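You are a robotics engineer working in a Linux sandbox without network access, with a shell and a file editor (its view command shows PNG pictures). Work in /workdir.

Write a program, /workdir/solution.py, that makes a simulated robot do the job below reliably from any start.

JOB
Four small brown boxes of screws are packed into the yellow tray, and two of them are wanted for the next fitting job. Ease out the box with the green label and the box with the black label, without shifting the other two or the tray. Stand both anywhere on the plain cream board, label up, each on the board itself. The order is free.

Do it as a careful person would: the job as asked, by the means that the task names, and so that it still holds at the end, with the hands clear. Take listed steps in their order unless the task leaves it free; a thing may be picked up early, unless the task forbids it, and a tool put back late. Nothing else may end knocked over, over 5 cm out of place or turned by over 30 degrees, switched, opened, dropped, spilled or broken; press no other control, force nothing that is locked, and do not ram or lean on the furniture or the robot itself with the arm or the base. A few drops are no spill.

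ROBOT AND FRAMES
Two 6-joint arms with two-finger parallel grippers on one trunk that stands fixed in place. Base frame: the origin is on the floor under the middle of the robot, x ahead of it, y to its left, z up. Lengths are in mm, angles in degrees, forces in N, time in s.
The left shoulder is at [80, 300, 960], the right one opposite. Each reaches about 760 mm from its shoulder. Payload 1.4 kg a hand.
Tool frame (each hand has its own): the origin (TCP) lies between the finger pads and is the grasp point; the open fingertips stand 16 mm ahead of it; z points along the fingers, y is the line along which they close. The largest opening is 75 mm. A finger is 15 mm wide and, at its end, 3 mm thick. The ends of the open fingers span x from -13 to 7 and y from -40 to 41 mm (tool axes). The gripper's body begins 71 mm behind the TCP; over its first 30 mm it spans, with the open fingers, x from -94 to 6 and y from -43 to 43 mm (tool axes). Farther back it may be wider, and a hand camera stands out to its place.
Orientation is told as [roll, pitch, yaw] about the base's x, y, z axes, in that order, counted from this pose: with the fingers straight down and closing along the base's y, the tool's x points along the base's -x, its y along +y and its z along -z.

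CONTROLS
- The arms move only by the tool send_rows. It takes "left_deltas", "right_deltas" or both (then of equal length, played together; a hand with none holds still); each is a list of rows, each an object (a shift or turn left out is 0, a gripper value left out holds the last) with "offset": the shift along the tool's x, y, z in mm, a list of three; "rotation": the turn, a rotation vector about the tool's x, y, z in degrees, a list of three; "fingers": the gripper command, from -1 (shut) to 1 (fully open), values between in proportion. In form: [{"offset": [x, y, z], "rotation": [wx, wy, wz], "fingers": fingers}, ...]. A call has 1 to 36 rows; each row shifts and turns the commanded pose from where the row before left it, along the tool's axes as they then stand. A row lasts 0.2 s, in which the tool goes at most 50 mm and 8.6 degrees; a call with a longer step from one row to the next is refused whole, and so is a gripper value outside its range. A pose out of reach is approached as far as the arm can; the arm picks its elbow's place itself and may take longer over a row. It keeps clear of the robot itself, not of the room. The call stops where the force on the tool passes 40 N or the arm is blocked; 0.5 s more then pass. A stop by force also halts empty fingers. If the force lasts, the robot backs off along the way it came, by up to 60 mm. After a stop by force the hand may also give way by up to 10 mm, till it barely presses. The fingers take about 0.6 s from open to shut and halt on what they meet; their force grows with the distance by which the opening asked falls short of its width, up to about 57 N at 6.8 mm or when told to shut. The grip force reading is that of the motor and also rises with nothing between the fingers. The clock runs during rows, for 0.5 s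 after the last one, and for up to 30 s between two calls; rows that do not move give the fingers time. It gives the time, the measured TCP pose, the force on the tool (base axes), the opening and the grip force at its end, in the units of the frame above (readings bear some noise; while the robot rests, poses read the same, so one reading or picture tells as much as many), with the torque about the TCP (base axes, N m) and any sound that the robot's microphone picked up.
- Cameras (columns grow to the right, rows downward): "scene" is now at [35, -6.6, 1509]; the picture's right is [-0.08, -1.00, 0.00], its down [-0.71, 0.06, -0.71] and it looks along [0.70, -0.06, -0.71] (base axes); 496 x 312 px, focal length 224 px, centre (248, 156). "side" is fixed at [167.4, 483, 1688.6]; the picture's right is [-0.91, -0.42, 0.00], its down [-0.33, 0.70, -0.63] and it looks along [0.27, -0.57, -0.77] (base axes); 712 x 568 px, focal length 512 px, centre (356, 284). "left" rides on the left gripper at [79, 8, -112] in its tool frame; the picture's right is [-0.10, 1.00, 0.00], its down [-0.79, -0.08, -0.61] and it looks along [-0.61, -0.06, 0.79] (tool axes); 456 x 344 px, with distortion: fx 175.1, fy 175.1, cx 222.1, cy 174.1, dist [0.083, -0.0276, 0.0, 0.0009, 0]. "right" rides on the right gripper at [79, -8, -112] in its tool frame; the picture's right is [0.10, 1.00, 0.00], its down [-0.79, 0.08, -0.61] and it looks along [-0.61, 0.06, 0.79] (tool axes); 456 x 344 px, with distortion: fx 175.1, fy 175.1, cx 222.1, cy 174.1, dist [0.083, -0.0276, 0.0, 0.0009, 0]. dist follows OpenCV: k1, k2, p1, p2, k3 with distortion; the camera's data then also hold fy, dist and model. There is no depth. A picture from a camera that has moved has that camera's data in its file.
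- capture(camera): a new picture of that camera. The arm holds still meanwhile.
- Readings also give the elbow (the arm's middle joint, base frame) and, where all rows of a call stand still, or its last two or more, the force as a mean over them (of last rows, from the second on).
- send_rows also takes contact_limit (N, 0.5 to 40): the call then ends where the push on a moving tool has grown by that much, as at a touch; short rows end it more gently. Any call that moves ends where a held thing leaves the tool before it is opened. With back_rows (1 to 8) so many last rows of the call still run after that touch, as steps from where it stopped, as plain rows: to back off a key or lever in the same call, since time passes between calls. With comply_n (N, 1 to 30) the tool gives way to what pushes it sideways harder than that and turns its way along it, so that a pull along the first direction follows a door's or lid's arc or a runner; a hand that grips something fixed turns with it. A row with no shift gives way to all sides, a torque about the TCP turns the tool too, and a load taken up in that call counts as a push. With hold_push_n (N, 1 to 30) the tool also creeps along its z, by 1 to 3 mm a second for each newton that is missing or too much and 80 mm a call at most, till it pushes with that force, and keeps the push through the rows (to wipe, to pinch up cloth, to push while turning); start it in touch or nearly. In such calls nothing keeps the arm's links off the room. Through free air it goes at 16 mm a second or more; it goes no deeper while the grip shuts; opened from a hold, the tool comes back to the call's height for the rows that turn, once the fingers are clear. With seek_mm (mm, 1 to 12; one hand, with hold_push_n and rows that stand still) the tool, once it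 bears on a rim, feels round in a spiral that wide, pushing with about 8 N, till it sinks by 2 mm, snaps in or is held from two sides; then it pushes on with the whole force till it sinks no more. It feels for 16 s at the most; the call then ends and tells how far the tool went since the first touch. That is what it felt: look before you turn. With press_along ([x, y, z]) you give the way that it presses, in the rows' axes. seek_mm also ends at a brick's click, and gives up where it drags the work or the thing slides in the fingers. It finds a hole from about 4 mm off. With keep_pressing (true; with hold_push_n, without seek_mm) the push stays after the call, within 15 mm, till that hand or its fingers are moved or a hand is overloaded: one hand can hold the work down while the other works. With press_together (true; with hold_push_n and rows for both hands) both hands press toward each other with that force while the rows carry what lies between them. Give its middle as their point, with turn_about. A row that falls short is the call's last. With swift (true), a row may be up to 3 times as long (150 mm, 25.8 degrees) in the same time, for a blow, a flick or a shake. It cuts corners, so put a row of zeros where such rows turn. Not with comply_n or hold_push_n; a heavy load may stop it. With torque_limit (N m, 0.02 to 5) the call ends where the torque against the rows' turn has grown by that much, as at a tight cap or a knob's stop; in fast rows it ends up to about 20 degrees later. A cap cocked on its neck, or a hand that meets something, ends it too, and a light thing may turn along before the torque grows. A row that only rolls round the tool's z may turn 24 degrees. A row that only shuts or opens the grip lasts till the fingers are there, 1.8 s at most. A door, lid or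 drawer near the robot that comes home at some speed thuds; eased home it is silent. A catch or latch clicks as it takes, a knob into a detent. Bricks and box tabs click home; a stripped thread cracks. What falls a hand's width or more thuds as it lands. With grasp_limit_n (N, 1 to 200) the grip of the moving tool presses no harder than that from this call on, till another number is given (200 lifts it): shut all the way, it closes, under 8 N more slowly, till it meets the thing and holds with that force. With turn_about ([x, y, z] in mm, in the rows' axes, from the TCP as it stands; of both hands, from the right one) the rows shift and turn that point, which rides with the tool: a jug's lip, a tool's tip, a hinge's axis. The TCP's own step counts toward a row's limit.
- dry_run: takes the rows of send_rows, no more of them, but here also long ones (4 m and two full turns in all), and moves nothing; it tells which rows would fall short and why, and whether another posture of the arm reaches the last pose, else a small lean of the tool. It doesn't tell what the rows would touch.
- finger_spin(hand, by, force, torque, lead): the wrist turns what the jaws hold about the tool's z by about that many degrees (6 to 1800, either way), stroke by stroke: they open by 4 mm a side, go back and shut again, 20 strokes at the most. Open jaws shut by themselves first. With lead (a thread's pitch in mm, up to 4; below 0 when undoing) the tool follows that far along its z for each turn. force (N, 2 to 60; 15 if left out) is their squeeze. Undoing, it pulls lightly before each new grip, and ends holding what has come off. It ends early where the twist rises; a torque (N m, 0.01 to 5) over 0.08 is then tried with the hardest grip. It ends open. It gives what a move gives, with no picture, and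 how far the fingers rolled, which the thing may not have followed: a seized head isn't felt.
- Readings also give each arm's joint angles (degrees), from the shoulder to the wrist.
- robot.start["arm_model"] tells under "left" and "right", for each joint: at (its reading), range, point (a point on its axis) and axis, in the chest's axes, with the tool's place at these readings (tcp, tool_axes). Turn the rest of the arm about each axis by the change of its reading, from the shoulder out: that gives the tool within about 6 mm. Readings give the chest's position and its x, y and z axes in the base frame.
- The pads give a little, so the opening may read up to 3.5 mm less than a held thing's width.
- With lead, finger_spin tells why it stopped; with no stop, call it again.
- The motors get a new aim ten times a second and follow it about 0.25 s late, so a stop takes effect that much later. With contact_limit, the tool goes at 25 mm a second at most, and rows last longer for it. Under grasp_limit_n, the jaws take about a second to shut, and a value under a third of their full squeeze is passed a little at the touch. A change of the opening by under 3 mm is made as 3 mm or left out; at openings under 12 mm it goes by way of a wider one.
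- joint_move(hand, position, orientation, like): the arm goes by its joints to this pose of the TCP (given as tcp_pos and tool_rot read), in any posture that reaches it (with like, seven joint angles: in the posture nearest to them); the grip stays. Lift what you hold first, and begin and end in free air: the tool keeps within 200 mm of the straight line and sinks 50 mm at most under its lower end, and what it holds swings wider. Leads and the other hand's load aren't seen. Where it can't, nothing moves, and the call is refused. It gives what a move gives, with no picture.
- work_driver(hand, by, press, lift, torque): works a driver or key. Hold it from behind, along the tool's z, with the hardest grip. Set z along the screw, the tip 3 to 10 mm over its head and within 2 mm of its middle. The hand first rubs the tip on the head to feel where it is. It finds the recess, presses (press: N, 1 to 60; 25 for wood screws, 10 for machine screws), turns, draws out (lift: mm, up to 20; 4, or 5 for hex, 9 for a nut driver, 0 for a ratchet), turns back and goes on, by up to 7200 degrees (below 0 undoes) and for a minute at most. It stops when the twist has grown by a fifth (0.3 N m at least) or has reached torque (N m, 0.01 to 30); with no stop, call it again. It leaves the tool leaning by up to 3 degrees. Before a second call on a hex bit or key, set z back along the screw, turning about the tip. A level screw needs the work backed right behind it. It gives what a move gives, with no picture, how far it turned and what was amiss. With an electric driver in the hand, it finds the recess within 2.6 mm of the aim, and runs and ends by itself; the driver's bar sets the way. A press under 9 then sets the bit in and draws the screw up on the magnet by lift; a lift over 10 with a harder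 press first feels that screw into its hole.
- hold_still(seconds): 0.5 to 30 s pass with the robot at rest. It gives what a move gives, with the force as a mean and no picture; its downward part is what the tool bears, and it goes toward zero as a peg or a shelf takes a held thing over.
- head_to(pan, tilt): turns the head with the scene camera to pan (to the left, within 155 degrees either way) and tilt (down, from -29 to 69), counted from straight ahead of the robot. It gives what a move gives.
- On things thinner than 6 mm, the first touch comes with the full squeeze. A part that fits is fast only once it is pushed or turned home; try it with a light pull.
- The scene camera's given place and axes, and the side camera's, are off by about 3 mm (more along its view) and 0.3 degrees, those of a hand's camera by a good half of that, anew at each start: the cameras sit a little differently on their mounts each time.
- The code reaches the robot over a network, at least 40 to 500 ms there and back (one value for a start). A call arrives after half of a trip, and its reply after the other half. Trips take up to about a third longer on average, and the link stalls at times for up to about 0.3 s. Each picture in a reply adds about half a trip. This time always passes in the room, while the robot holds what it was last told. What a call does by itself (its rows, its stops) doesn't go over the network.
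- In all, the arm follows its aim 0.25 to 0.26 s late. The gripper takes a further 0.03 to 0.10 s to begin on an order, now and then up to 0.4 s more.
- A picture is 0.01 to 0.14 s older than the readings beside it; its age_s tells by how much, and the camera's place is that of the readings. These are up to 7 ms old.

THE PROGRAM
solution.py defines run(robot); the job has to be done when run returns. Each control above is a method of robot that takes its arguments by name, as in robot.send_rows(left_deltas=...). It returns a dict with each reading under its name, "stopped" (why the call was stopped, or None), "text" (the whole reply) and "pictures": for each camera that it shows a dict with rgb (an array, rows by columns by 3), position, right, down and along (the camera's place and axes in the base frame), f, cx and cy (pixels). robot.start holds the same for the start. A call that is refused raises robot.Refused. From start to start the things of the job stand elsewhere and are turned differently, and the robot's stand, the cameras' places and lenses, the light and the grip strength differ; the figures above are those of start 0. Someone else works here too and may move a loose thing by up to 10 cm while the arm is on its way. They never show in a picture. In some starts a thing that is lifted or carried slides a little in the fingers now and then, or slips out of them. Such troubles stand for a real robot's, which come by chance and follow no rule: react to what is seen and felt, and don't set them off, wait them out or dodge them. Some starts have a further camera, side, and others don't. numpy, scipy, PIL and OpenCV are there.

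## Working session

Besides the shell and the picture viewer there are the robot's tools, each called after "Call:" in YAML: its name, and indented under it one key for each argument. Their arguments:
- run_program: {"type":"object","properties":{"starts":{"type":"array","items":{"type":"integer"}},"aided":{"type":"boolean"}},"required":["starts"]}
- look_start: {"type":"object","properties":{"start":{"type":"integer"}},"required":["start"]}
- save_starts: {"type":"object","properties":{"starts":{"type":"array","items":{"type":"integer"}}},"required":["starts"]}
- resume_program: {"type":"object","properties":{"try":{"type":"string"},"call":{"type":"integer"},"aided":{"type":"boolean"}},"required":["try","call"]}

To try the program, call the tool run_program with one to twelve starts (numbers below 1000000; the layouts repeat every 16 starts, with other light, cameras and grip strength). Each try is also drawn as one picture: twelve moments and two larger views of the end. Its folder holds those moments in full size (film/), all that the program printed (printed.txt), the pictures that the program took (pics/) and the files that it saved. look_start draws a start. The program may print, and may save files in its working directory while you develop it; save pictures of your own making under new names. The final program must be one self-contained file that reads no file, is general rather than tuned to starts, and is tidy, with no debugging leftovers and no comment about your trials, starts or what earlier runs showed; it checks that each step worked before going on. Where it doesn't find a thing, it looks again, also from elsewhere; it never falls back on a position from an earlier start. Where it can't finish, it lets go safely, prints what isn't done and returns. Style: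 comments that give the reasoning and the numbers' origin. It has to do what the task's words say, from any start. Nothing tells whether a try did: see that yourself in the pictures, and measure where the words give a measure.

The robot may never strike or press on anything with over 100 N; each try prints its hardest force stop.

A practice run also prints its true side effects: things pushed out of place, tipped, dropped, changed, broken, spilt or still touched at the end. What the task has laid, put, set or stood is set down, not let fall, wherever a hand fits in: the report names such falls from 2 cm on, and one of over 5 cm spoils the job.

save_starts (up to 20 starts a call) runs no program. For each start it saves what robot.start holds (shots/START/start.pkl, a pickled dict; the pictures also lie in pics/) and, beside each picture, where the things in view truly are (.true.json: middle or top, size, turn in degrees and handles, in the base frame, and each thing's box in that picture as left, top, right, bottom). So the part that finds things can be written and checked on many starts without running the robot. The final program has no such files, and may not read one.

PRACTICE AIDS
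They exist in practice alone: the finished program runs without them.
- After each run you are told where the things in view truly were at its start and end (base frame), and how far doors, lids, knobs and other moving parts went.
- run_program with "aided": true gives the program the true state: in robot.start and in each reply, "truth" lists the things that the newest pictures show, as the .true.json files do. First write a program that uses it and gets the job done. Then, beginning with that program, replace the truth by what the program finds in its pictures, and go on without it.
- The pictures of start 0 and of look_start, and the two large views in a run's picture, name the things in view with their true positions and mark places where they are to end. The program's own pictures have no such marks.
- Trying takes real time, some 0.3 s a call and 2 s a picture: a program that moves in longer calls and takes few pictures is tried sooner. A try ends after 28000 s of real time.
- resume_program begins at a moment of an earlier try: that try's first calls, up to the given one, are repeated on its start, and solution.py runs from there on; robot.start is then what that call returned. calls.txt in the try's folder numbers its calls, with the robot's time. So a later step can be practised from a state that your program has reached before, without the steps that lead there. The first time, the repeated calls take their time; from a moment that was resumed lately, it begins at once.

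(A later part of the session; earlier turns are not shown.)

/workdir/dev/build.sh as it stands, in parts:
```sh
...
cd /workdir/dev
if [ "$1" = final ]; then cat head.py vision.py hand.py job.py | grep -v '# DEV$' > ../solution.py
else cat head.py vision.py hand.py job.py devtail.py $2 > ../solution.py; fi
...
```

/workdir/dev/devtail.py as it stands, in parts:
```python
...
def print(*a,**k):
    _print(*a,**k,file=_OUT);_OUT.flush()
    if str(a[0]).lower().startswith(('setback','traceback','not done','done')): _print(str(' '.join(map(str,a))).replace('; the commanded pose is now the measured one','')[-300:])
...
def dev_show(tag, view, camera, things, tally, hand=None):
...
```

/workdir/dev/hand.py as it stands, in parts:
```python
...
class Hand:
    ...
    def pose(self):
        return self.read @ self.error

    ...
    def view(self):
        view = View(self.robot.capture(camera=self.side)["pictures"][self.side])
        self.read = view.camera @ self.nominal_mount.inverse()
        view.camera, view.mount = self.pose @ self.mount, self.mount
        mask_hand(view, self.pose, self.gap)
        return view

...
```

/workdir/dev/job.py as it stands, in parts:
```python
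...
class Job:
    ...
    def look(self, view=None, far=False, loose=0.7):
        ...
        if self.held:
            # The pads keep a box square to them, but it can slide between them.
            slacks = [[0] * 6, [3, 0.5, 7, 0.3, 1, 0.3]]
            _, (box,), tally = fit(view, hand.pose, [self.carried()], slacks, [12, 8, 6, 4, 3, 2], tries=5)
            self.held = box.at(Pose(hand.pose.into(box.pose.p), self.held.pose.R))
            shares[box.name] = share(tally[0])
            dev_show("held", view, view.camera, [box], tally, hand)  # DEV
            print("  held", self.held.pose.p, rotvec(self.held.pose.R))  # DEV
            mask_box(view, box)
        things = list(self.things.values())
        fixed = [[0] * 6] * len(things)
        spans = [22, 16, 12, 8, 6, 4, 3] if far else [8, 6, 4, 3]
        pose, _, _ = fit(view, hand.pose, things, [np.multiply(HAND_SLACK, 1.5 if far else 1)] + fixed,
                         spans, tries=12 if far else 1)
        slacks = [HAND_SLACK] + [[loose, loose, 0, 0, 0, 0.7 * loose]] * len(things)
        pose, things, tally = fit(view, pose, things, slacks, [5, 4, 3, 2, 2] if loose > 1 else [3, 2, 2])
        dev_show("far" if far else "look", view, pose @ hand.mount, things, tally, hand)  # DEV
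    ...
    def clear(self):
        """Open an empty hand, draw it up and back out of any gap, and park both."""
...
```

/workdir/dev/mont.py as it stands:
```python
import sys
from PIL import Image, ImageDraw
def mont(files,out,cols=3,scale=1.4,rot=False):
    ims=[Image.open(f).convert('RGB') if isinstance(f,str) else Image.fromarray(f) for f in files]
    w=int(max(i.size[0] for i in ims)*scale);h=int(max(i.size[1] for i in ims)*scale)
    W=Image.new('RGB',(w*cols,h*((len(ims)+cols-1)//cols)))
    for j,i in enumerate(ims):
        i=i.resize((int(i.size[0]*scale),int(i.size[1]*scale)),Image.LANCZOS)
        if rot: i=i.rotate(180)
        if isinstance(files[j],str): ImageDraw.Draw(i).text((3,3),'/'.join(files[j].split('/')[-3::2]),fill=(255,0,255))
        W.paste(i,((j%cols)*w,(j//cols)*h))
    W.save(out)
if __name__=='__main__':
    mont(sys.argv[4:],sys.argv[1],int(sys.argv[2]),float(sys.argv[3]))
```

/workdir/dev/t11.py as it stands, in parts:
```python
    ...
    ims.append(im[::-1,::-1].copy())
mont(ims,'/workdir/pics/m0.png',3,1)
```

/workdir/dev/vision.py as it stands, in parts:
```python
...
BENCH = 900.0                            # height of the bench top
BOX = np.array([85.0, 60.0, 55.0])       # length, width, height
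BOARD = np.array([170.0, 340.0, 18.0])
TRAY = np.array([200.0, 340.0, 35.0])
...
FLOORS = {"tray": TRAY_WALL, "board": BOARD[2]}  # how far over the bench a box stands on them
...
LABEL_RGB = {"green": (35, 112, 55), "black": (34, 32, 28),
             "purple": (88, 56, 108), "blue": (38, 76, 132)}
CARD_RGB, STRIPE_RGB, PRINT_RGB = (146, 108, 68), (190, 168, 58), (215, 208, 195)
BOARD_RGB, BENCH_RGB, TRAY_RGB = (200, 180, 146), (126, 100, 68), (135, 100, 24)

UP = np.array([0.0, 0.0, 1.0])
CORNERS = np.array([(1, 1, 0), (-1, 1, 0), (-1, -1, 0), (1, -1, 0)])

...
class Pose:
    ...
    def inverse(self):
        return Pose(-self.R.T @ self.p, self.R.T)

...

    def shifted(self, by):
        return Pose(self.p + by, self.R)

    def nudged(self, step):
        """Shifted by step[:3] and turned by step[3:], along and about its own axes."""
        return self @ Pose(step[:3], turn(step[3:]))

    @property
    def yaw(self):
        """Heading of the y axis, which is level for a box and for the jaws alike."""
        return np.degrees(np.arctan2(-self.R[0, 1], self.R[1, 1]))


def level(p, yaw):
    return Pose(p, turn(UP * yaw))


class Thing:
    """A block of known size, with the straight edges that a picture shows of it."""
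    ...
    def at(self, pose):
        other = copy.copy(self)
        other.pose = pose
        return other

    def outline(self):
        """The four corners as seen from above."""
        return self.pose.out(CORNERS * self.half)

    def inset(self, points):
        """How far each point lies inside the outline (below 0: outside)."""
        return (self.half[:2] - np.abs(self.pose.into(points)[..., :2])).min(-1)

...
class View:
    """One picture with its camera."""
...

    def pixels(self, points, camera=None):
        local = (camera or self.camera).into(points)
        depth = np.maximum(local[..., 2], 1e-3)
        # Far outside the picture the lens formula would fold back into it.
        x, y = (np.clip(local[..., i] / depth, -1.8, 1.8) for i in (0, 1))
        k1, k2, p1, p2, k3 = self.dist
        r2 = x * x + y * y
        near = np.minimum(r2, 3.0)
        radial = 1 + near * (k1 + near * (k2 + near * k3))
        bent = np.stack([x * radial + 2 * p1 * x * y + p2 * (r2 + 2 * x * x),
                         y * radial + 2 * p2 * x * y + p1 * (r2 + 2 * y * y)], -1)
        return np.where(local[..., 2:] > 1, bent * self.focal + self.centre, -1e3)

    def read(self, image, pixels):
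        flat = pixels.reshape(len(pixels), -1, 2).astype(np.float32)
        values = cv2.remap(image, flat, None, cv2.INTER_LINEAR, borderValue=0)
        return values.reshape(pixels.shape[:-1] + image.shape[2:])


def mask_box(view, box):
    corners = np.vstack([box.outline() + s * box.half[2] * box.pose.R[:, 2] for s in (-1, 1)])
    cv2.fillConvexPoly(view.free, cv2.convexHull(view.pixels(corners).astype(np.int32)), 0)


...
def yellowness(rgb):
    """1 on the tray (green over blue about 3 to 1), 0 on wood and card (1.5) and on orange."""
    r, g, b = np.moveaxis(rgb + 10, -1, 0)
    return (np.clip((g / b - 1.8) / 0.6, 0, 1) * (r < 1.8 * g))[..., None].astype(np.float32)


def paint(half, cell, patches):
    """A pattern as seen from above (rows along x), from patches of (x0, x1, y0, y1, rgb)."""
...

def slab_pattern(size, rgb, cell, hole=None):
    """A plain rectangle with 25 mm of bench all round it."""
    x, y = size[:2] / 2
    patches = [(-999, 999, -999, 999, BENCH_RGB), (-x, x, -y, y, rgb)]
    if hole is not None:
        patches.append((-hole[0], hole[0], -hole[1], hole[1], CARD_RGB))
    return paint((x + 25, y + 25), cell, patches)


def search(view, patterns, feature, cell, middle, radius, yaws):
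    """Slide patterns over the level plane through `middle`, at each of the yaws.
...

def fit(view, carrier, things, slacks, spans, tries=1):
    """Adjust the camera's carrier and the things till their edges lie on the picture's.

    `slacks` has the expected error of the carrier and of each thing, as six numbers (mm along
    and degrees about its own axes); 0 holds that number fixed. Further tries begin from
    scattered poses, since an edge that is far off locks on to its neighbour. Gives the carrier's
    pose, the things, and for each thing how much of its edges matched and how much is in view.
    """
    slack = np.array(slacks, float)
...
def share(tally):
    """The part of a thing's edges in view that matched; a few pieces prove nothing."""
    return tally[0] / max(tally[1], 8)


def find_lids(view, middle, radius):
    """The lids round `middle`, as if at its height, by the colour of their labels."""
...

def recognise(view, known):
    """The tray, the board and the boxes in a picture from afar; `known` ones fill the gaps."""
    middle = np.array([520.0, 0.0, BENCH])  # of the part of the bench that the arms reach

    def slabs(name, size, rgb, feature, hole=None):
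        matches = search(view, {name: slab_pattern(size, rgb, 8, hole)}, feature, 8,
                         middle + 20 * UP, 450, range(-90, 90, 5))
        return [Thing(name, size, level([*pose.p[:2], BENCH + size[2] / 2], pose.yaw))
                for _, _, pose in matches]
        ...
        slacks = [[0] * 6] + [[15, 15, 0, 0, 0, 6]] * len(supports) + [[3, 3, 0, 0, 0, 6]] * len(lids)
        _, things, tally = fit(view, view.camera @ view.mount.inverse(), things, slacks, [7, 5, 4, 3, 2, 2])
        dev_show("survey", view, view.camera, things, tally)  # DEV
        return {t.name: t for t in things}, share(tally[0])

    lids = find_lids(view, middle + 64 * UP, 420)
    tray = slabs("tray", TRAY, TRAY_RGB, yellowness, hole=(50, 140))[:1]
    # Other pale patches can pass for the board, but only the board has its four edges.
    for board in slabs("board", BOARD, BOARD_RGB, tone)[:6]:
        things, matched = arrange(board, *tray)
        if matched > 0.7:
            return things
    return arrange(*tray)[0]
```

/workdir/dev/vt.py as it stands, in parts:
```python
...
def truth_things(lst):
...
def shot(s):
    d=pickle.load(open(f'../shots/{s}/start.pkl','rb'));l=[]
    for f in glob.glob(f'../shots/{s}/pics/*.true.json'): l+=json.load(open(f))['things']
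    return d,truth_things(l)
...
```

```bash
cd /workdir/dev; python3 - <<'E'
from vt import *
for s in range(16):
    d,T=shot(s)
    print(s,'side' in d['pictures'],' '.join(f"{n}:{T[n].pose.p[:2].round()}{T[n].pose.yaw:.0f}" for n in ('tray','board','green','black') if n in T), d['chest position'])
E
python3 summ.py 009
```

```text
0 True tray:[ 530. -260.]-0 board:[519. 114.]3 green:[ 530. -223.]-0 black:[ 530. -297.]-0 [-0.1, 0.1, 960.0]
1 True tray:[ 480. -260.]-0 board:[425. 113.]-3 green:[ 480. -223.]-0 black:[ 480. -297.]-0 [-0.1, 0.2, 959.9]
2 True tray:[ 480. -210.]-0 board:[419. 167.]-0 green:[ 480. -173.]-0 black:[ 480. -247.]-0 [-0.1, -0.2, 959.9]
3 True tray:[ 580. -260.]-0 board:[593. 110.]-0 green:[ 580. -223.]-0 black:[ 580. -297.]-0 [0.0, -0.0, 959.9]
4 True tray:[ 530. -260.]-0 board:[531.  99.]1 green:[ 530. -223.]-0 black:[ 530. -297.]-0 [-0.1, -0.0, 959.9]
5 True tray:[ 530. -160.]-0 board:[488. 210.]-3 green:[ 530. -123.]-0 black:[ 530. -197.]-0 [0.0, -0.0, 959.9]
6 True tray:[ 480. -210.]-0 board:[451. 157.]-0 green:[ 480. -173.]-0 black:[ 480. -247.]-0 [-0.2, 0.0, 960.0]
7 True tray:[ 530. -210.]-0 board:[530. 158.]5 green:[ 530. -173.]-0 black:[ 530. -247.]-0 [-0.1, 0.1, 960.0]
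8 True tray:[ 530. -260.]-0 board:[512. 106.]6 green:[ 530. -223.]-0 black:[ 530. -297.]-0 [0.2, -0.1, 960.0]
9 True tray:[ 480. -260.]-0 board:[410. 104.]7 green:[ 480. -223.]-0 black:[ 480. -297.]-0 [0.0, 0.1, 959.9]
10 True tray:[ 530. -160.]-0 board:[489. 197.]-0 green:[ 530. -123.]-0 black:[ 530. -197.]-0 [-0.1, 0.1, 960.1]
11 True tray:[ 530. -260.]-0 board:[541. 100.]1 green:[ 530. -223.]-0 black:[ 530. -297.]-0 [-0.1, -0.0, 960.1]
12 True tray:[ 530. -260.]-0 board:[444. 107.]-4 green:[ 530. -223.]-0 black:[ 530. -297.]-0 [0.1, -0.1, 959.8]
13 True tray:[ 530. -260.]-0 board:[507. 117.]-1 green:[ 530. -223.]-0 black:[ 530. -297.]-0 [-0.0, -0.0, 960.0]
14 True tray:[ 530. -160.]-0 board:[487. 209.]-2 green:[ 530. -123.]-0 black:[ 530. -197.]-0 [-0.0, -0.1, 960.0]
15 True tray:[ 530. -260.]-0 board:[503.  99.]-0 green:[ 530. -223.]-0 black:[ 530. -297.]-0 [-0.1, 0.1, 960.0]
009_start2 
   green42..... s1 res40 s13 far:1.00/30(9.7,z4) b-0.4
   black42.... STOP[ the held thing left t]
   black42.... s1 res97 s6 far:1.00/38(13.8,z8) s7(2.2,z13) s7(1.7,z2) b-1.1 <Done: both boxes stand on the board.>
009_start3 
   green54..... s5 res26 s11 far:1.00/37(4.9,z7) b-1.0
   black54.... STOP[ the held thing left t]
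   black54..... s2 res46 s3 far:0.00/7 <Setback: the place for the box does not look as it> s4 far:1.00/1 res41 s9 far:0.93/7(9.2,z8) s9(1.5,z-1) b-1.8 <Done: both boxes stand on the board.>
009_start4 
   green46..... s1 res34 s1 far:0.90/39(9.6,z14) s1(4.4,z2) b-1.3
   black42.... s1 res51 s0 far:1.00/20(1.8,z16) s1(1.9,z2) b-1.6 <Setback: not found: board> <Setback: no free place on the board is within reac> <Setback: not found: board> <Setback: not found: board> <Setback: not found: board> <Setback: no free place on the board is within reac> <Setback: not found: board> <Setback: not found: board> <Not done: ['green', 'black']>
009_start5 
   green54..... s1 res23 s2 far:0.97/28(6.4,z12) s2(1.4,z0) b-1.5
   black46..... s1 res39 s1 far:0.94/34(4.2,z18) s1(2.8,z-0) b-1.5 <Done: both boxes stand on the board.>
009_start6 
   green46.... s0 res49 s1 far:0.97/24(11.0,z11) s2(4.3,z1) b-1.4
   black38.... s0 res63 s1 far:0.82/30(7.4,z13) s1(1.6,z1) b-1.2 <Done: both boxes stand on the board.>
009_start7 
   green50..... s2 res31 s3 far:1.00/44(5.3,z11) s3(3.1,z-0) b-1.6
   black50..... s2 res47 s1 far:1.00/7(9.4,z14) s1(4.7,z0) b-2.1 <Done: both boxes stand on the board.>
009_start8 
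   green46..... s2 res47 s3 far:1.00/31(9.6,z16) s3(2.5,z0) b-1.3
   black42.... s3 res56 s3 far:0.81/23(6.0,z18) s3(1.0,z0) b-1.5 <Done: both boxes stand on the board.>
009_start9 
   green38..... s0 res69 s0 far:1.00/30(6.2,z18) s0(1.9,z2) b-1.5
   black38.... s1 res128 s0 far:1.00/39(8.4,z10) s1(3.5,z2) b-2.1 <Done: both boxes stand on the board.>
```

View /workdir/start0/pics/000_scene.png

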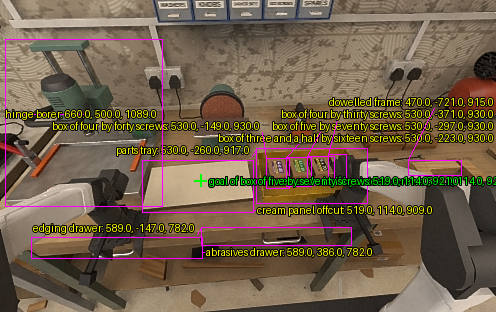

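```bash
cd /workdir/dev; cp vision.py vision_v2.py; cp job.py job_v3.py
python3 - <<'E'
s=open('vision.py').read()
old=s[s.index('def recognise(view, known):'):]
new='''def painted_over(view, lids):
    """The picture with the boxes under these lids filled in from their surroundings."""
    plain = copy.copy(view)
    plain.free = np.ones_like(view.free)
    for name, lid in lids.items():
        # Larger than life, since the height that the lid was sought at may be 25 mm off.
        mask_box(plain, Thing(name, BOX + 20, lid.shifted(-UP * BOX[2] / 2)))
    filled = cv2.inpaint(view.rgb.astype(np.uint8), np.uint8(plain.free == 0), 3, cv2.INPAINT_TELEA)
    plain.rgb, plain.free = filled.astype(np.float32), view.free
    return plain


def recognise(view, known):
    """The tray, the board and the boxes in a picture from afar.

    `known` has what other pictures showed, for the heights of what stands on those things.
    """
    middle = np.array([520.0, 0.0, BENCH])  # of the part of the bench that the arms reach

    def slabs(picture, name, size, rgb, feature, hole=None):
        matches = search(picture, {name: slab_pattern(size, rgb, 8, hole)}, feature, 8,
                         middle + 20 * UP, 450, range(-90, 90, 5))
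        return [Thing(name, size, level([*pose.p[:2], BENCH + size[2] / 2], pose.yaw))
                for _, _, pose in matches]

    def arrange(*supports):
        """Stand each box on what lies under it, and fit all to the picture's edges."""
        things = list(supports)
        under = {**known, **{t.name: t for t in supports}}
        for name, lid in lids.items():
            foot = max([BENCH] + [under[n].foot + floor for n, floor in FLOORS.items()
                                  if n in under and under[n].inset(lid.p) > 0])
            ray = lid.p - view.camera.p
            there = view.camera.p + ray * (foot + BOX[2] - view.camera.p[2]) / ray[2]
            things.append(Thing(name, BOX, level(there - UP * BOX[2] / 2, lid.yaw)))
        if not things:
            return {}, np.zeros(2)
        slacks = [[0] * 6] + [[15, 15, 0, 0, 0, 6]] * len(supports) + [[3, 3, 0, 0, 0, 6]] * len(lids)
        _, things, tally = fit(view, view.camera @ view.mount.inverse(), things, slacks, [7, 5, 4, 3, 2, 2])
        dev_show("survey", view, view.camera, things, tally)  # DEV
        return {t.name: t for t in things}, tally[0]

    lids = find_lids(view, middle + 64 * UP, 420)
    tray = slabs(view, "tray", TRAY, TRAY_RGB, yellowness, hole=(50, 140))[:1]
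    # Other pale patches can pass for the board, but only the board has its four edges.
    for board in slabs(painted_over(view, lids), "board", BOARD, BOARD_RGB, tone)[:6]:
        things, tally = arrange(board, *tray)
        if share(tally) > 0.7:
            return things
    return arrange(*tray)[0]
'''
open('vision.py','w').write(s.replace(old,new))
E
cat > t12.py <<'E'
# offline: recognise on every recorded survey picture
import sys,glob,time,pickle
import vision as V
from vt import *
log=[]
V.dev_show=lambda tag,view,cam,things,tally,hand=None: log.append((things,tally))
for f in sorted(glob.glob(f'/workdir/runs/{sys.argv[1]}/log.pkl')):
    T={};seen=set()
    for i,e in enumerate(pickle.load(open(f,'rb'))):
        if e[0]!='call': continue
        r=e[3];T.update(truth_things(r.get('truth',[])))
        if e[1]=='capture' and e[2]['camera'] in('scene','side'):
            cam=e[2]['camera'];pic=r['pictures'][cam]
            key=(cam,tuple(np.round(pic['along'],1)),tuple(np.round([T[n].pose.p[0] for n in ('green','black')])))
            if key in seen: continue
            seen.add(key);log.clear();t=time.time()
            th=V.recognise(V.View(pic),{})
            print(f.split('/')[-2],i,cam,f'{time.time()-t:.1f}s cands {len(log)}',f'{log[-1][1][0].round()}' if log else '',' '.join(f"{n}:{np.linalg.norm(x.pose.p-T[n].pose.p):.0f}" for n,x in th.items()),flush=True)
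E
python3 t12.py '009_*'
```

```text
009_start2 3 scene 4.7s cands 1 [34. 34.] board:5 tray:9 green:5 purple:5 blue:5 black:4
009_start2 43 scene 4.6s cands 1 [34. 34.] board:5 tray:9 green:5 purple:5 blue:4 black:4
009_start2 72 scene 4.4s cands 1 [34. 34.] board:5 tray:9 green:5 purple:5 blue:4 black:4
009_start2 119 scene 5.0s cands 1 [33. 33.] board:5 tray:9 green:5 purple:4 blue:4 black:5
009_start3 4 scene 4.9s cands 1 [26. 26.] board:4 tray:8 green:9 blue:10 purple:7 black:9
009_start3 44 scene 4.8s cands 1 [26. 26.] board:4 tray:7 green:5 blue:10 purple:7 black:9
009_start3 112 scene 4.8s cands 1 [26. 26.] board:4 green:5 purple:5
009_start3 129 scene 4.8s cands 1 [24. 24.] board:4 tray:8 green:5 blue:10 purple:7 black:6
009_start4 4 scene 4.9s cands 1 [31. 31.] board:10 tray:10 purple:8 green:8 blue:7 black:7
009_start4 48 scene 4.8s cands 1 [30. 31.] board:10 tray:10 green:10 purple:8 blue:7 black:7
009_start4 91 scene 4.9s cands 1 [29. 29.] board:10 green:9 purple:11 blue:10 black:9
009_start4 97 scene 4.8s cands 1 [31. 32.] board:11 green:10 purple:12 blue:12 black:11
009_start4 103 scene 5.0s cands 1 [29. 29.] board:8 blue:8 green:8 purple:10 black:8
009_start4 109 side 5.1s cands 1 [59. 59.] board:3 green:3 purple:5 black:3
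009_start5 4 scene 4.3s cands 1 [37. 37.] board:9 tray:11 green:8 purple:8 blue:9 black:8
009_start5 48 scene 4.6s cands 1 [37. 37.] board:9 tray:12 green:8 purple:8 blue:9 black:8
009_start5 94 scene 4.8s cands 1 [35. 35.] board:9 green:8 blue:12 purple:11 black:8
009_start5 98 scene 4.9s cands 1 [40. 40.] board:7 tray:29 green:7 purple:8 blue:8 black:7
009_start6 3 scene 5.1s cands 1 [39. 39.] board:4 tray:3 green:4 blue:4 purple:4 black:4
009_start6 43 scene 4.5s cands 1 [39. 39.] board:4 tray:3 green:5 blue:4 purple:4 black:4
009_start6 85 scene 4.4s cands 1 [38. 38.] board:4 tray:4 green:5 blue:4 purple:4 black:4
009_start7 4 scene 4.7s cands 1 [27. 28.] board:3 tray:2 green:5 purple:5 blue:6 black:5
009_start7 48 scene 4.9s cands 1 [27. 28.] board:3 tray:2 green:4 purple:5 blue:6 black:5
009_start7 94 scene 5.0s cands 1 [26. 26.] board:3 tray:2 green:4 purple:5 blue:6 black:3
009_start8 4 scene 4.4s cands 1 [28. 28.] board:5 tray:3 green:1 blue:2 purple:2 black:2
009_start8 47 scene 4.3s cands 1 [27. 27.] board:5 tray:3 green:3 blue:1 purple:2 black:1
009_start8 90 scene 4.4s cands 1 [26. 26.] board:5 green:3 blue:3 purple:5 black:3
009_start8 98 scene 4.6s cands 1 [28. 29.] board:7 green:5 purple:5 blue:5 black:4
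009_start8 102 scene 4.5s cands 1 [25. 25.] board:3 blue:4 purple:4 green:2 black:1
009_start8 108 side 4.7s cands 1 [52. 52.] board:1 blue:3 purple:4 green:2 black:2
009_start9 3 scene 4.8s cands 1 [29. 29.] board:1 tray:5 green:0 purple:0 blue:0 black:0
009_start9 46 scene 5.0s cands 1 [29. 29.] board:1 tray:5 green:1 purple:0 blue:1 black:0
009_start9 89 scene 4.9s cands 1 [29. 29.] board:1 tray:3 green:1 purple:0 blue:1 black:1
```

```bash
cd /workdir/dev; python3 - <<'E'
s=open('vision.py').read()
s=s.replace('''    tray = slabs(view, "tray", TRAY, TRAY_RGB, yellowness, hole=(50, 140))[:1]
''','''    plain = painted_over(view, lids)
    tray = slabs("tray", TRAY, TRAY_RGB, yellowness)[:1]
''').replace('slabs(painted_over(view, lids), "board"','slabs("board"').replace('''    def slabs(picture, name, size, rgb, feature, hole=None):
        matches = search(picture, {name: slab_pattern(size, rgb, 8, hole)}, feature, 8,''','''    def slabs(name, size, rgb, feature):
        matches = search(plain, {name: slab_pattern(size, rgb, 8)}, feature, 8,''')
s=s.replace('''def slab_pattern(size, rgb, cell, hole=None):''','''def slab_pattern(size, rgb, cell):''').replace('''    patches = [(-999, 999, -999, 999, BENCH_RGB), (-x, x, -y, y, rgb)]
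    if hole is not None:
        patches.append((-hole[0], hole[0], -hole[1], hole[1], CARD_RGB))
    return paint((x + 25, y + 25), cell, patches)''','''    return paint((x + 25, y + 25), cell, [(-999, 999, -999, 999, BENCH_RGB), (-x, x, -y, y, rgb)])''')
open('vision.py','w').write(s)
E
sed -i 's/{log\[-1\]\[1\]\[0\].round()}/{log[-1][1][:2].round().ravel()}/' t12.py; python3 t12.py '009_start[3458]'
python3 - <<'E'
import sys;sys.path.insert(0,'/workdir/dev')
from vt import *
import vision as V
from mont import mont
ims=[]
for s in (0,3,9):
    d,T=shot(s);v=View(d['pictures']['scene']);l=find_lids(v,np.array([520,0,964.]),420);p=painted_over(v,l)
    for x in (v,p): ims.append(cv2.resize(x.rgb[110:250,110:400],None,fx=2,fy=2).astype('uint8'))
    ims.append(cv2.resize(np.repeat(yellowness(p.rgb)[110:250,110:400]*255,3,2),None,fx=2,fy=2).astype('uint8'))
mont(ims,'/workdir/pics/m0.png',3,1)
E
```

```text
009_start3 4 scene 5.2s cands 1 [26. 26. 22. 33.] board:4 tray:30 green:9 blue:10 purple:7 black:9
009_start3 44 scene 5.1s cands 1 [26. 26. 27. 33.] board:4 tray:9 green:5 blue:10 purple:7 black:9
009_start3 112 scene 4.9s cands 1 [26. 26. 26. 33.] board:4 tray:9 green:5 purple:8
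009_start3 129 scene 5.1s cands 1 [24. 24. 29. 33.] board:4 tray:9 green:5 blue:10 purple:7 black:6
009_start4 4 scene 5.1s cands 1 [31. 31. 30. 38.] board:10 tray:6 purple:8 green:8 blue:7 black:7
009_start4 48 scene 5.2s cands 1 [30. 31. 33. 38.] board:10 tray:9 green:10 purple:8 blue:7 black:7
009_start4 91 scene 5.1s cands 1 [29. 29. 29. 38.] board:10 tray:6 green:9 purple:8 blue:7 black:9
009_start4 97 scene 4.9s cands 1 [31. 32. 30. 37.] board:11 tray:7 green:10 purple:9 blue:9 black:11
009_start4 103 scene 4.8s cands 1 [29. 29. 33. 42.] board:8 tray:5 blue:5 green:8 purple:7 black:8
009_start4 109 side 5.1s cands 1 [58. 58. 41. 55.] board:3 tray:32 green:3 purple:3 black:3
009_start5 4 scene 5.0s cands 1 [37. 37. 22. 32.] board:9 tray:15 green:8 purple:8 blue:9 black:8
009_start5 48 scene 5.0s cands 1 [37. 37. 25. 32.] board:9 tray:16 green:8 purple:8 blue:9 black:8
009_start5 94 scene 5.0s cands 1 [35. 35. 24. 32.] board:9 tray:15 green:8 blue:9 purple:8 black:8
009_start5 98 scene 5.0s cands 1 [40. 40. 24. 31.] board:7 tray:8 green:7 purple:8 blue:8 black:7
009_start8 4 scene 5.1s cands 1 [28. 28. 26. 34.] board:5 tray:5 green:1 blue:2 purple:2 black:2
009_start8 47 scene 5.1s cands 1 [27. 27. 27. 34.] board:5 tray:5 green:3 blue:1 purple:2 black:1
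009_start8 90 scene 5.0s cands 1 [26. 26. 23. 34.] board:5 tray:3 green:3 blue:2 purple:2 black:3
009_start8 98 scene 4.8s cands 1 [28. 29. 28. 34.] board:7 tray:5 green:5 purple:3 blue:2 black:4
009_start8 102 scene 4.9s cands 1 [25. 25. 28. 37.] board:3 tray:3 blue:1 purple:1 green:2 black:1
009_start8 108 side 5.1s cands 1 [52. 52. 36. 37.] board:1 blue:3 purple:4 green:2 black:2
```

View /workdir/pics/m0.png

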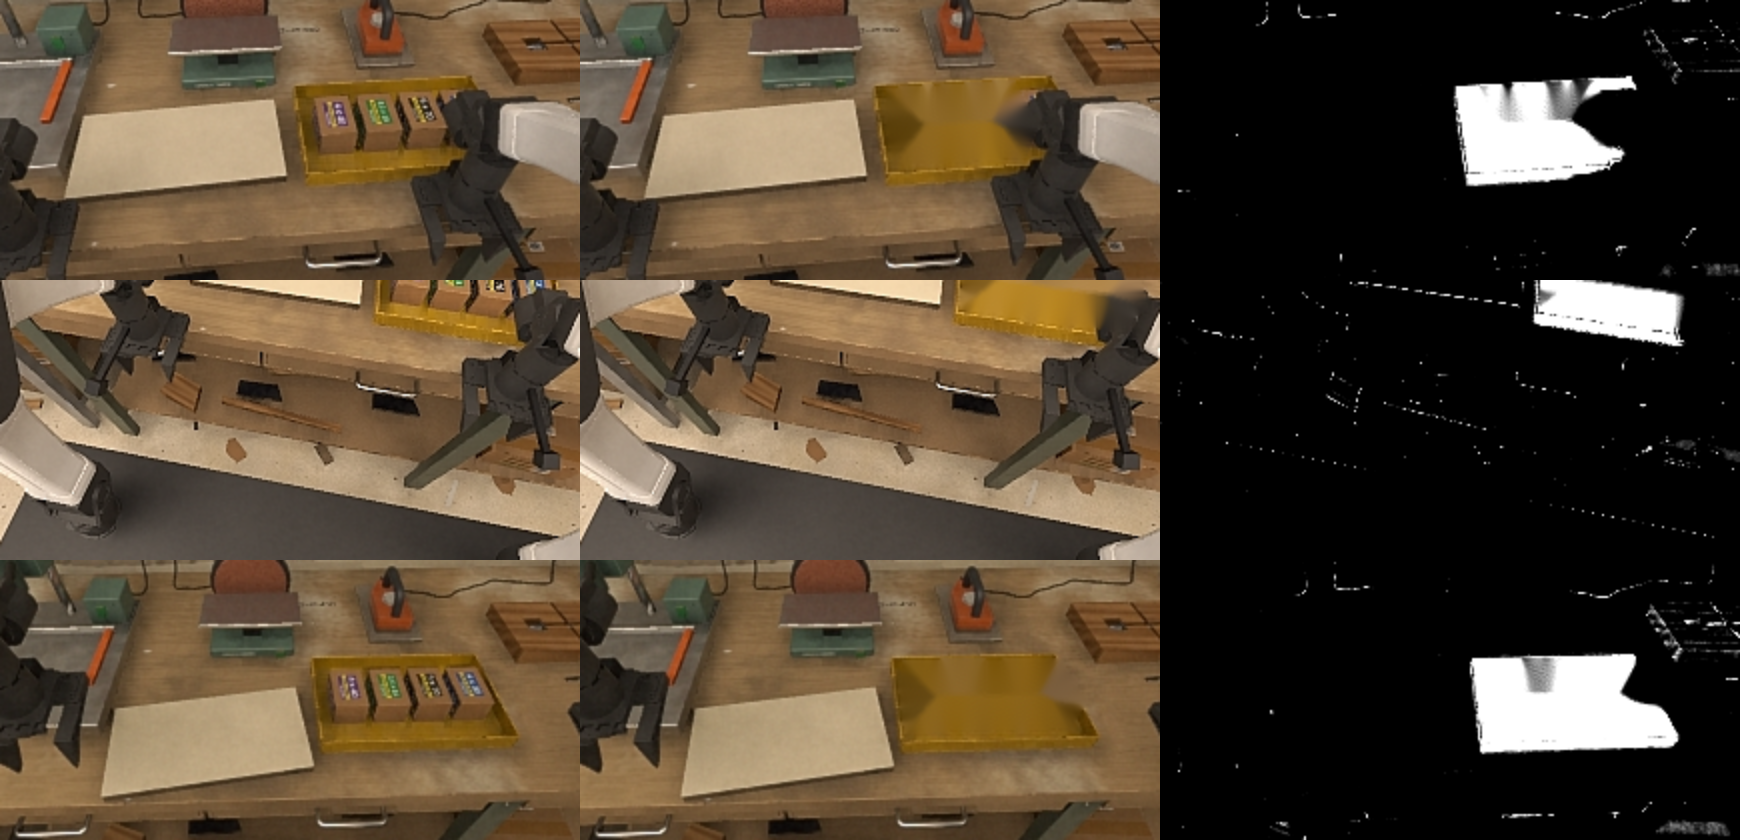

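```bash
cd /workdir/dev; python3 - <<'E'
s=open('vision.py').read()
a=s.index('def painted_over');b=s.index('def recognise')
s=s[:a]+s[b:]
s=s.replace('''def mask_box(view, box):
    corners = np.vstack([box.outline() + s * box.half[2] * box.pose.R[:, 2] for s in (-1, 1)])
    cv2.fillConvexPoly(view.free, cv2.convexHull(view.pixels(corners).astype(np.int32)), 0)
''','''def silhouette(view, box):
    corners = np.vstack([box.outline() + s * box.half[2] * box.pose.R[:, 2] for s in (-1, 1)])
    return cv2.convexHull(view.pixels(corners).round().astype(np.int32))
''')
s=s.replace('''    plain = painted_over(view, lids)
''','')
s=s.replace('''        matches = search(plain, {name''','''        # The boxes are painted over, halfway between bench and slab, so they speak for neither.
        plain = copy.copy(view)
        plain.rgb = view.rgb.copy()
        for colour, lid in lids.items():
            box = Thing(colour, BOX + 10, lid.shifted(-UP * BOX[2] / 2))
            cv2.fillConvexPoly(plain.rgb, silhouette(view, box), np.mean([rgb, BENCH_RGB], 0))
        matches = search(plain, {name''')
open('vision.py','w').write(s)
s=open('job.py').read()
s=s.replace("mask_box(view, box)","cv2.fillConvexPoly(view.free, silhouette(view, box), 0)")
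open('job.py','w').write(s)
E
python3 t12.py '009_start[34589]'
```

```text
009_start3 4 scene 4.7s cands 1 [26. 26. 22. 33.] board:4 tray:31 green:9 blue:10 purple:7 black:9
009_start3 44 scene 5.2s cands 1 [26. 26. 23. 33.] board:4 tray:30 green:5 blue:10 purple:7 black:9
009_start3 112 scene 5.0s cands 1 [26. 26. 21. 33.] board:4 tray:29 green:5 purple:8
009_start3 129 scene 4.9s cands 1 [24. 24. 23. 33.] board:4 tray:30 green:5 blue:10 purple:7 black:6
009_start4 4 scene 4.9s cands 1 [31. 31. 25. 33.] board:10 tray:34 purple:8 green:8 blue:7 black:7
009_start4 48 scene 4.9s cands 1 [30. 31. 22. 31.] board:10 tray:89 green:10 purple:8 blue:10 black:10
009_start4 91 scene 5.0s cands 1 [29. 29. 11. 22.] board:10 tray:10 green:9 purple:8 blue:10 black:9
009_start4 97 scene 5.1s cands 1 [31. 32. 17. 27.] board:11 tray:12 green:10 purple:9 blue:12 black:11
009_start4 103 scene 5.1s cands 1 [29. 29. 12. 24.] board:8 tray:15 blue:8 green:8 purple:7 black:8
009_start4 109 side 5.2s cands 1 [58. 58. 40. 56.] board:3 tray:27 green:3 purple:3 black:3
009_start5 4 scene 5.0s cands 1 [37. 37. 22. 32.] board:9 tray:15 green:8 purple:8 blue:9 black:8
009_start5 48 scene 5.0s cands 1 [37. 37. 19. 26.] board:9 tray:71 green:8 purple:8 blue:12 black:11
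009_start5 94 scene 4.7s cands 1 [35. 35. 24. 32.] board:9 tray:15 green:8 blue:9 purple:8 black:8
009_start5 98 scene 4.7s cands 1 [40. 40. 20. 31.] board:7 tray:17 green:7 purple:8 blue:8 black:7
009_start8 4 scene 4.8s cands 1 [28. 28. 18. 18.] board:5 green:4 blue:3 purple:5 black:3
009_start8 47 scene 4.9s cands 1 [27. 27. 20. 31.] board:5 tray:70 green:3 blue:4 purple:2 black:3
009_start8 90 scene 4.0s cands 1 [26. 26. 12. 26.] board:5 tray:9 green:3 blue:2 purple:2 black:3
009_start8 98 scene 4.5s cands 1 [28. 29. 14. 26.] board:7 tray:10 green:5 purple:3 blue:2 black:4
009_start8 102 scene 4.5s cands 1 [25. 25. 12. 26.] board:3 tray:13 blue:1 purple:1 green:2 black:1
009_start8 108 side 4.8s cands 1 [52. 52. 36. 37.] board:1 blue:3 purple:4 green:2 black:2
009_start9 3 scene 4.8s cands 1 [29. 29. 18. 18.] board:1 green:4 purple:4 blue:4 black:4
009_start9 46 scene 4.8s cands 1 [29. 29. 22. 31.] board:1 tray:76 green:1 purple:0 blue:4 black:4
009_start9 89 scene 4.7s cands 1 [29. 29. 13. 23.] board:1 tray:8 green:1 purple:0 blue:1 black:1
```

```bash
cd /workdir/dev; cat > t13.py <<'E'
import sys,glob,time,pickle,os
import vision as V
from vt import *
if not os.path.exists('/tmp/surveys.pkl'):
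  L=[]
  for f in sorted(glob.glob(f'/workdir/runs/009_*/log.pkl')):
    T={};seen=set()
    for i,e in enumerate(pickle.load(open(f,'rb'))):
        if e[0]!='call': continue
        r=e[3];T.update(truth_things(r.get('truth',[])))
        if e[1]=='capture' and e[2]['camera'] in('scene','side'):
            cam=e[2]['camera'];pic=r['pictures'][cam]
            key=(cam,tuple(np.round(pic['along'],1)),tuple(np.round([T[n].pose.p[0] for n in ('green','black')])))
            if key in seen: continue
            seen.add(key);L.append((f.split('/')[-2][4:]+f':{i}{cam[:2]}',pic,dict(T),find_lids(View(pic),np.array([520,0,964.]),420)))
  pickle.dump(L,open('/tmp/surveys.pkl','wb'))
L=pickle.load(open('/tmp/surveys.pkl','rb'))
mid=np.array([520,0,920.])
for tag,pic,T,lids in L:
    v=View(pic);o=tag
    for name,size,rgb,feat in (('tray',TRAY,TRAY_RGB,yellowness),('board',BOARD,BOARD_RGB,tone)):
      for grow in (0,):
        p=copy.copy(v);p.rgb=v.rgb.copy()
        for c,l in lids.items(): cv2.fillConvexPoly(p.rgb,silhouette(v,Thing(c,BOX+grow,l.shifted(-UP*27.5))),rgb)
        m=search(p,{name:slab_pattern(size,rgb,8)},feat,8,mid,450,range(-90,90,5))
        if not m: o+=' none';continue
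        s,_,pose=m[0];o+=f' | {name} {s:.2f} {(pose.p-T[name].pose.p)[:2].round()}'
        t=Thing(name,size,level([*pose.p[:2],900+size[2]/2],pose.yaw))
        bx=[T[n] for n in LABEL_RGB]
        for tries in (1,8):
            _,th,ta=fit(v,v.camera,[t]+bx,[[0]*6,[15,15,0,0,0,4]]+[[0]*6]*4,[7,5,4,3,2,2],tries=tries)
            o+=f' fit {(th[0].pose.p-T[name].pose.p)[:2].round()} {share(ta[0]):.2f}'
    print(o,flush=True)
E
python3 t13.py
```

```text
start2:3sc | tray 0.80 [ 0. -6.] fit [ 5. -7.] 0.74 fit [-1. -7.] 0.79 | board 0.93 [ 5. -7.] fit [ 1. -5.] 1.00 fit [ 1. -5.] 1.00
start2:43sc | tray 0.79 [ 0. -6.] fit [-1. -7.] 0.80 fit [-1. -7.] 0.80 | board 0.91 [ 5. -7.] fit [ 1. -5.] 1.00 fit [ 1. -5.] 1.00
start2:72sc | tray 0.80 [ 0. -6.] fit [-1. -7.] 0.77 fit [-1. -7.] 0.77 | board 0.91 [ 5. -7.] fit [ 1. -5.] 1.00 fit [ 1. -5.] 1.00
start2:119sc | tray 0.79 [ 0. -6.] fit [-1. -7.] 0.77 fit [ 1. -5.] 0.79 | board 0.86 [ 5. -7.] fit [ 1. -5.] 1.00 fit [ 1. -5.] 1.00
start3:4sc | tray 0.79 [-12.   4.] fit [-9.  3.] 0.79 fit [-9. -1.] 0.83 | board 0.93 [-9.  2.] fit [-4.  1.] 1.00 fit [-4.  1.] 1.00
start3:44sc | tray 0.79 [-12.   4.] fit [-8.  3.] 0.80 fit [-8.  3.] 0.80 | board 0.91 [-9.  2.] fit [-4.  1.] 1.00 fit [-4.  1.] 1.00
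start3:112sc | tray 0.53 [-36.  73.] fit [-36.  69.] 0.80 fit [-36.  69.] 0.80 | board 0.91 [-9.  2.] fit [-4.  1.] 1.00 fit [-4.  1.] 1.00
start3:129sc | tray 0.79 [-12.   4.] fit [-8.  4.] 0.85 fit [-8.  4.] 0.85 | board 0.87 [-9.  2.] fit [-4.  1.] 1.00 fit [-4.  1.] 1.00
start4:4sc | tray 0.80 [14. -4.] fit [10. -1.] 0.82 fit [10.  3.] 0.86 | board 0.93 [13.  5.] fit [9. 4.] 1.00 fit [9. 4.] 1.00
start4:48sc | tray 0.80 [14. -4.] fit [10. -2.] 0.82 fit [10.  3.] 0.83 | board 0.89 [13.  5.] fit [9. 4.] 0.97 fit [9. 4.] 0.98
start4:91sc | tray 0.79 [14. -4.] fit [10. -2.] 0.77 fit [ 7. -1.] 0.82 | board 0.84 [13.  5.] fit [9. 4.] 0.98 fit [9. 2.] 1.00
start4:97sc | tray 0.81 [14. -4.] fit [11. -1.] 0.95 fit [11. -1.] 0.95 | board 0.82 [13.  5.] fit [10.  4.] 0.95 fit [10.  4.] 0.95
start4:103sc | tray 0.80 [14. -4.] fit [ 8. -1.] 0.80 fit [ 7. -1.] 0.87 | board 0.82 [5. 5.] fit [8. 3.] 0.96 fit [8. 3.] 0.96
start4:109si | tray 0.70 [14. 20.] fit [13. 24.] 0.69 fit [3. 8.] 0.99 | board 0.75 [5. 5.] fit [ 3. -0.] 0.99 fit [ 3. -0.] 0.99
start5:4sc | tray 0.78 [22. -8.] fit [ 9. -6.] 0.89 fit [ 9. -7.] 0.83 | board 0.93 [10.  1.] fit [ 9. -2.] 1.00 fit [ 9. -2.] 1.00
start5:48sc | tray 0.78 [22. -8.] fit [ 9. -7.] 0.78 fit [ 7. -7.] 0.90 | board 0.91 [10.  1.] fit [ 9. -2.] 1.00 fit [ 9. -2.] 1.00
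start5:94sc | tray 0.78 [22. -8.] fit [ 9. -7.] 0.79 fit [ 7. -7.] 0.85 | board 0.87 [10.  1.] fit [ 8. -2.] 1.00 fit [ 8. -2.] 1.00
start5:98sc | tray 0.78 [22. -8.] fit [27. -8.] 0.56 fit [ 5. -5.] 0.87 | board 0.88 [10. -7.] fit [ 7. -2.] 1.00 fit [ 7. -2.] 1.00
start6:3sc | tray 0.86 [ 0. -6.] fit [-0. -4.] 0.71 fit [-4. -4.] 0.81 | board 0.94 [-3. -5.] fit [-3. -3.] 1.00 fit [-3. -3.] 1.00
start6:43sc | tray 0.86 [ 0. -6.] fit [-1. -3.] 0.83 fit [-4. -3.] 0.84 | board 0.92 [-3. -5.] fit [-3. -3.] 1.00 fit [-3. -3.] 1.00
start6:85sc | tray 0.86 [ 0. -6.] fit [-0. -4.] 0.73 fit [-3. -4.] 0.87 | board 0.87 [-3. -5.] fit [-3. -3.] 1.00 fit [-3. -3.] 1.00
start7:4sc | tray 0.84 [-2. -6.] fit [ 2. -8.] 0.66 fit [ 1. -1.] 0.80 | board 0.93 [ 1. -4.] fit [-1. -3.] 0.98 fit [-1. -3.] 0.98
start7:48sc | tray 0.83 [-2. -6.] fit [ 1. -1.] 0.82 fit [ 1. -1.] 0.86 | board 0.91 [ 1. -4.] fit [-1. -3.] 0.98 fit [-1. -3.] 0.98
start7:94sc | tray 0.83 [-2. -6.] fit [ 0. -2.] 0.86 fit [ 0. -2.] 0.86 | board 0.84 [ 1. -4.] fit [-1. -3.] 1.00 fit [-1. -3.] 1.00
start8:4sc | tray 0.82 [ 6. -4.] fit [3. 0.] 0.81 fit [3. 0.] 0.81 | board 0.94 [-2.  6.] fit [2. 4.] 1.00 fit [2. 4.] 1.00
start8:47sc | tray 0.82 [ 6. -4.] fit [3. 0.] 0.74 fit [-1.  3.] 0.86 | board 0.91 [-2.  6.] fit [2. 4.] 1.00 fit [2. 4.] 1.00
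start8:90sc | tray 0.82 [ 6. -4.] fit [ 3. -1.] 0.67 fit [0. 1.] 0.82 | board 0.85 [6. 6.] fit [2. 5.] 1.00 fit [2. 5.] 1.00
start8:98sc | tray 0.81 [ 6. -4.] fit [-2.  3.] 0.83 fit [1. 3.] 0.90 | board 0.85 [6. 6.] fit [2. 6.] 0.97 fit [2. 6.] 0.97
start8:102sc | tray 0.80 [ 6. -4.] fit [-0. -3.] 0.72 fit [-1.  3.] 0.76 | board 0.85 [6. 6.] fit [1. 3.] 1.00 fit [1. 3.] 1.00
start8:108si | tray 0.50 [-2. 20.] fit [-2. 17.] 0.78 fit [-2. 17.] 0.78 | board 0.83 [-2.  6.] fit [-0.  1.] 0.99 fit [-0.  1.] 0.99
start9:3sc | tray 0.81 [ 0. -4.] fit [ 1. -2.] 0.76 fit [ 4. -1.] 0.79 | board 0.93 [ 5. -1.] fit [ 1. -1.] 1.00 fit [ 1. -1.] 1.00
start9:46sc | tray 0.81 [ 0. -4.] fit [ 4. -3.] 0.72 fit [4. 0.] 0.80 | board 0.92 [ 5. -1.] fit [ 1. -1.] 1.00 fit [ 1. -1.] 1.00
start9:89sc | tray 0.80 [ 0. -4.] fit [ 1. -3.] 0.78 fit [ 1. -3.] 0.78 | board 0.89 [ 5. -1.] fit [ 1. -1.] 1.00 fit [ 1. -1.] 1.00
```

```bash
cd /workdir/dev; python3 - <<'E'
s=open('vision.py').read()
a=s.index('def recognise')
s=s[:a]+'''def find_slab(view, boxes, name, size, rgb, feature):
    """The tray or the board, or None."""
    # With the boxes painted over in its own colour, it is a plain rectangle wherever they stand.
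    plain = copy.copy(view)
    plain.rgb = view.rgb.copy()
    for box in boxes:
        cv2.fillConvexPoly(plain.rgb, silhouette(view, box), rgb)
    matches = search(plain, {name: slab_pattern(size, rgb, 8)}, feature, 8,
                     WORKPLACE + 20 * UP, 450, range(-90, 90, 5))
    for score, _, pose in matches[:3]:
        slab = Thing(name, size, level([*pose.p[:2], BENCH + size[2] / 2], pose.yaw))
        slacks = [FIXED, loose_by(15, 4)] + [FIXED] * len(boxes)
        _, things, tally = fit(view, view.carrier, [slab] + boxes, slacks, [7, 5, 4, 3, 2, 2], tries=8)
        print("  slab", name, round(score, 2), round(share(tally[0]), 2), things[0].pose.p)  # DEV
        # In full view it correlates by 0.75 or more. Other pale patches lack its four edges.
        if score > 0.6 and share(tally[0]) > 0.65:
            return things[0]
    return None


def recognise(view, known):
    """The tray, the board and the boxes in a picture from afar, beyond those `known` already."""
    # The lids are sought halfway between their heights in the tray and on the board.
    lids = find_lids(view, WORKPLACE + UP * (BOX[2] + np.mean(list(FLOORS.values()))), 420)
    boxes = [Thing(name, BOX, lid.shifted(-UP * BOX[2] / 2)) for name, lid in lids.items()]
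    slabs = [known.get("tray") or find_slab(view, boxes, "tray", TRAY, TRAY_RGB, yellowness),
             known.get("board") or find_slab(view, boxes, "board", BOARD, BOARD_RGB, tone)]
    things = [slab for slab in slabs if slab]
    slacks = [FIXED] * (1 + len(things)) + [loose_by(3, 6)] * len(boxes)
    # Each box then slides along its line of sight till it stands on what lies under it.
    for box in boxes:
        foot = BENCH + max([0] + [FLOORS[s.name] for s in slabs if s and s.inset(box.pose.p) > 0])
        ray = lids[box.name].p - view.camera.p
        things.append(box.at(box.pose.shifted(ray * (foot - box.foot) / ray[2])))
    if boxes:
        _, things, tally = fit(view, view.carrier, things, slacks, [5, 4, 3, 2, 2])
        dev_show("survey", view, view.camera, things, tally)  # DEV
    return {**{t.name: t for t in things}, **known}
'''
s=s.replace('''UP = np.array([0.0, 0.0, 1.0])
''','''WORKPLACE = np.array([520.0, 0.0, BENCH])  # middle of the part of the bench that the arms reach

UP = np.array([0.0, 0.0, 1.0])
''')
s=s.replace('''    def pixels(self, points, camera=None):''','''    @property
    def carrier(self):
        return self.camera @ self.mount.inverse()

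    def pixels(self, points, camera=None):''')
s=s.replace('''def fit(view, carrier, things''','''def loose_by(shift, twist):
    """The slack of a thing that stands flat: it can only shift (mm) and twist (degrees)."""
    return [shift, shift, 0, 0, 0, twist]


def fit(view, carrier, things''')
s=s.replace('''CORNERS = np.array(''','''FIXED = [0] * 6
CORNERS = np.array(''')
open('vision.py','w').write(s)
E
cat > t12.py <<'E'
# offline: recognise on every recorded survey picture
import sys,glob,time,pickle
import vision as V
from vt import *
log=[]
V.dev_show=lambda *a,**k:None
V.print=lambda *a,**k: log.append(f'{a[1][0]}{a[2]}/{a[3]}')
for f in sorted(glob.glob(f'/workdir/runs/{sys.argv[1]}/log.pkl')):
    T={};seen=set()
    for i,e in enumerate(pickle.load(open(f,'rb'))):
        if e[0]!='call': continue
        r=e[3];T.update(truth_things(r.get('truth',[])))
        if e[1]=='capture' and e[2]['camera'] in('scene','side'):
            cam=e[2]['camera'];pic=r['pictures'][cam]
            key=(cam,tuple(np.round(pic['along'],1)),tuple(np.round([T[n].pose.p[0] for n in ('green','black')])))
            if key in seen: continue
            seen.add(key);log.clear();t=time.time()
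            th=V.recognise(V.View(pic),{})
            print(f.split('/')[-2],i,cam,f'{time.time()-t:.1f}s',*log,' '.join(f"{n}:{np.linalg.norm(x.pose.p-T[n].pose.p):.0f}" for n,x in th.items()),flush=True)
E
python3 t12.py '009_start[34589]'
```

```text
009_start3 4 scene 5.6s t0.79/0.83 b0.93/1.0 tray:9 board:4 green:8 blue:11 purple:8 black:10
009_start3 44 scene 5.6s t0.79/0.88 b0.91/1.0 tray:29 board:4 green:6 blue:11 purple:8 black:10
009_start3 112 scene 4.9s t0.53/0.8 b0.91/1.0 board:4 green:5 purple:6
009_start3 129 scene 5.6s t0.79/0.85 b0.87/1.0 tray:9 board:4 green:6 blue:11 purple:8 black:6
009_start4 4 scene 5.4s t0.8/0.86 b0.93/1.0 tray:10 board:10 blue:7 green:8 purple:8 black:7
009_start4 48 scene 5.5s t0.8/0.83 b0.89/1.0 tray:10 board:10 blue:7 green:10 purple:8 black:7
009_start4 91 scene 5.5s t0.79/0.82 b0.83/1.0 tray:8 board:10 blue:7 green:9 purple:8 black:9
009_start4 97 scene 5.1s t0.81/0.95 b0.83/0.97 tray:11 board:11 green:10 purple:9 blue:9 black:10
009_start4 103 scene 5.5s t0.8/0.87 b0.83/1.0 tray:7 board:8 green:8 purple:7 blue:5 black:8
009_start4 109 side 5.7s t0.7/0.99 b0.75/0.99 tray:9 board:3 purple:3 green:3 black:3
009_start5 4 scene 5.4s t0.78/0.83 b0.93/1.0 tray:12 board:9 green:9 blue:9 purple:8 black:8
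009_start5 48 scene 5.6s t0.78/0.9 b0.92/1.0 tray:10 board:9 green:8 blue:9 purple:8 black:8
009_start5 94 scene 5.7s t0.78/0.85 b0.89/1.0 tray:10 board:9 green:8 blue:8 purple:8 black:8
009_start5 98 scene 5.5s t0.78/0.87 b0.88/1.0 tray:8 board:7 green:7 purple:8 blue:8 black:7
009_start8 4 scene 5.6s t0.82/0.81 b0.94/1.0 tray:3 board:5 green:1 blue:1 purple:2 black:1
009_start8 47 scene 5.1s t0.82/0.86 b0.91/1.0 tray:3 board:5 green:3 blue:1 purple:2 black:1
009_start8 90 scene 5.2s t0.82/0.82 b0.85/1.0 tray:1 board:5 green:3 blue:1 purple:2 black:3
009_start8 98 scene 5.5s t0.81/0.9 b0.85/0.96 tray:3 board:7 green:5 purple:3 blue:1 black:4
009_start8 102 scene 5.5s t0.8/0.76 b0.84/1.0 tray:3 board:3 blue:1 green:2 purple:1 black:2
009_start8 108 side 5.5s t0.51/0.78 b0.83/0.99 board:1 blue:3 green:2 black:2 purple:4
009_start9 3 scene 5.8s t0.81/0.79 b0.93/1.0 tray:4 board:1 green:0 purple:0 blue:0 black:0
009_start9 46 scene 5.8s t0.81/0.8 b0.92/1.0 tray:4 board:1 green:1 purple:0 blue:0 black:0
009_start9 89 scene 5.2s t0.8/0.78 b0.89/1.0 tray:3 board:1 green:1 purple:0 blue:0 black:1
```

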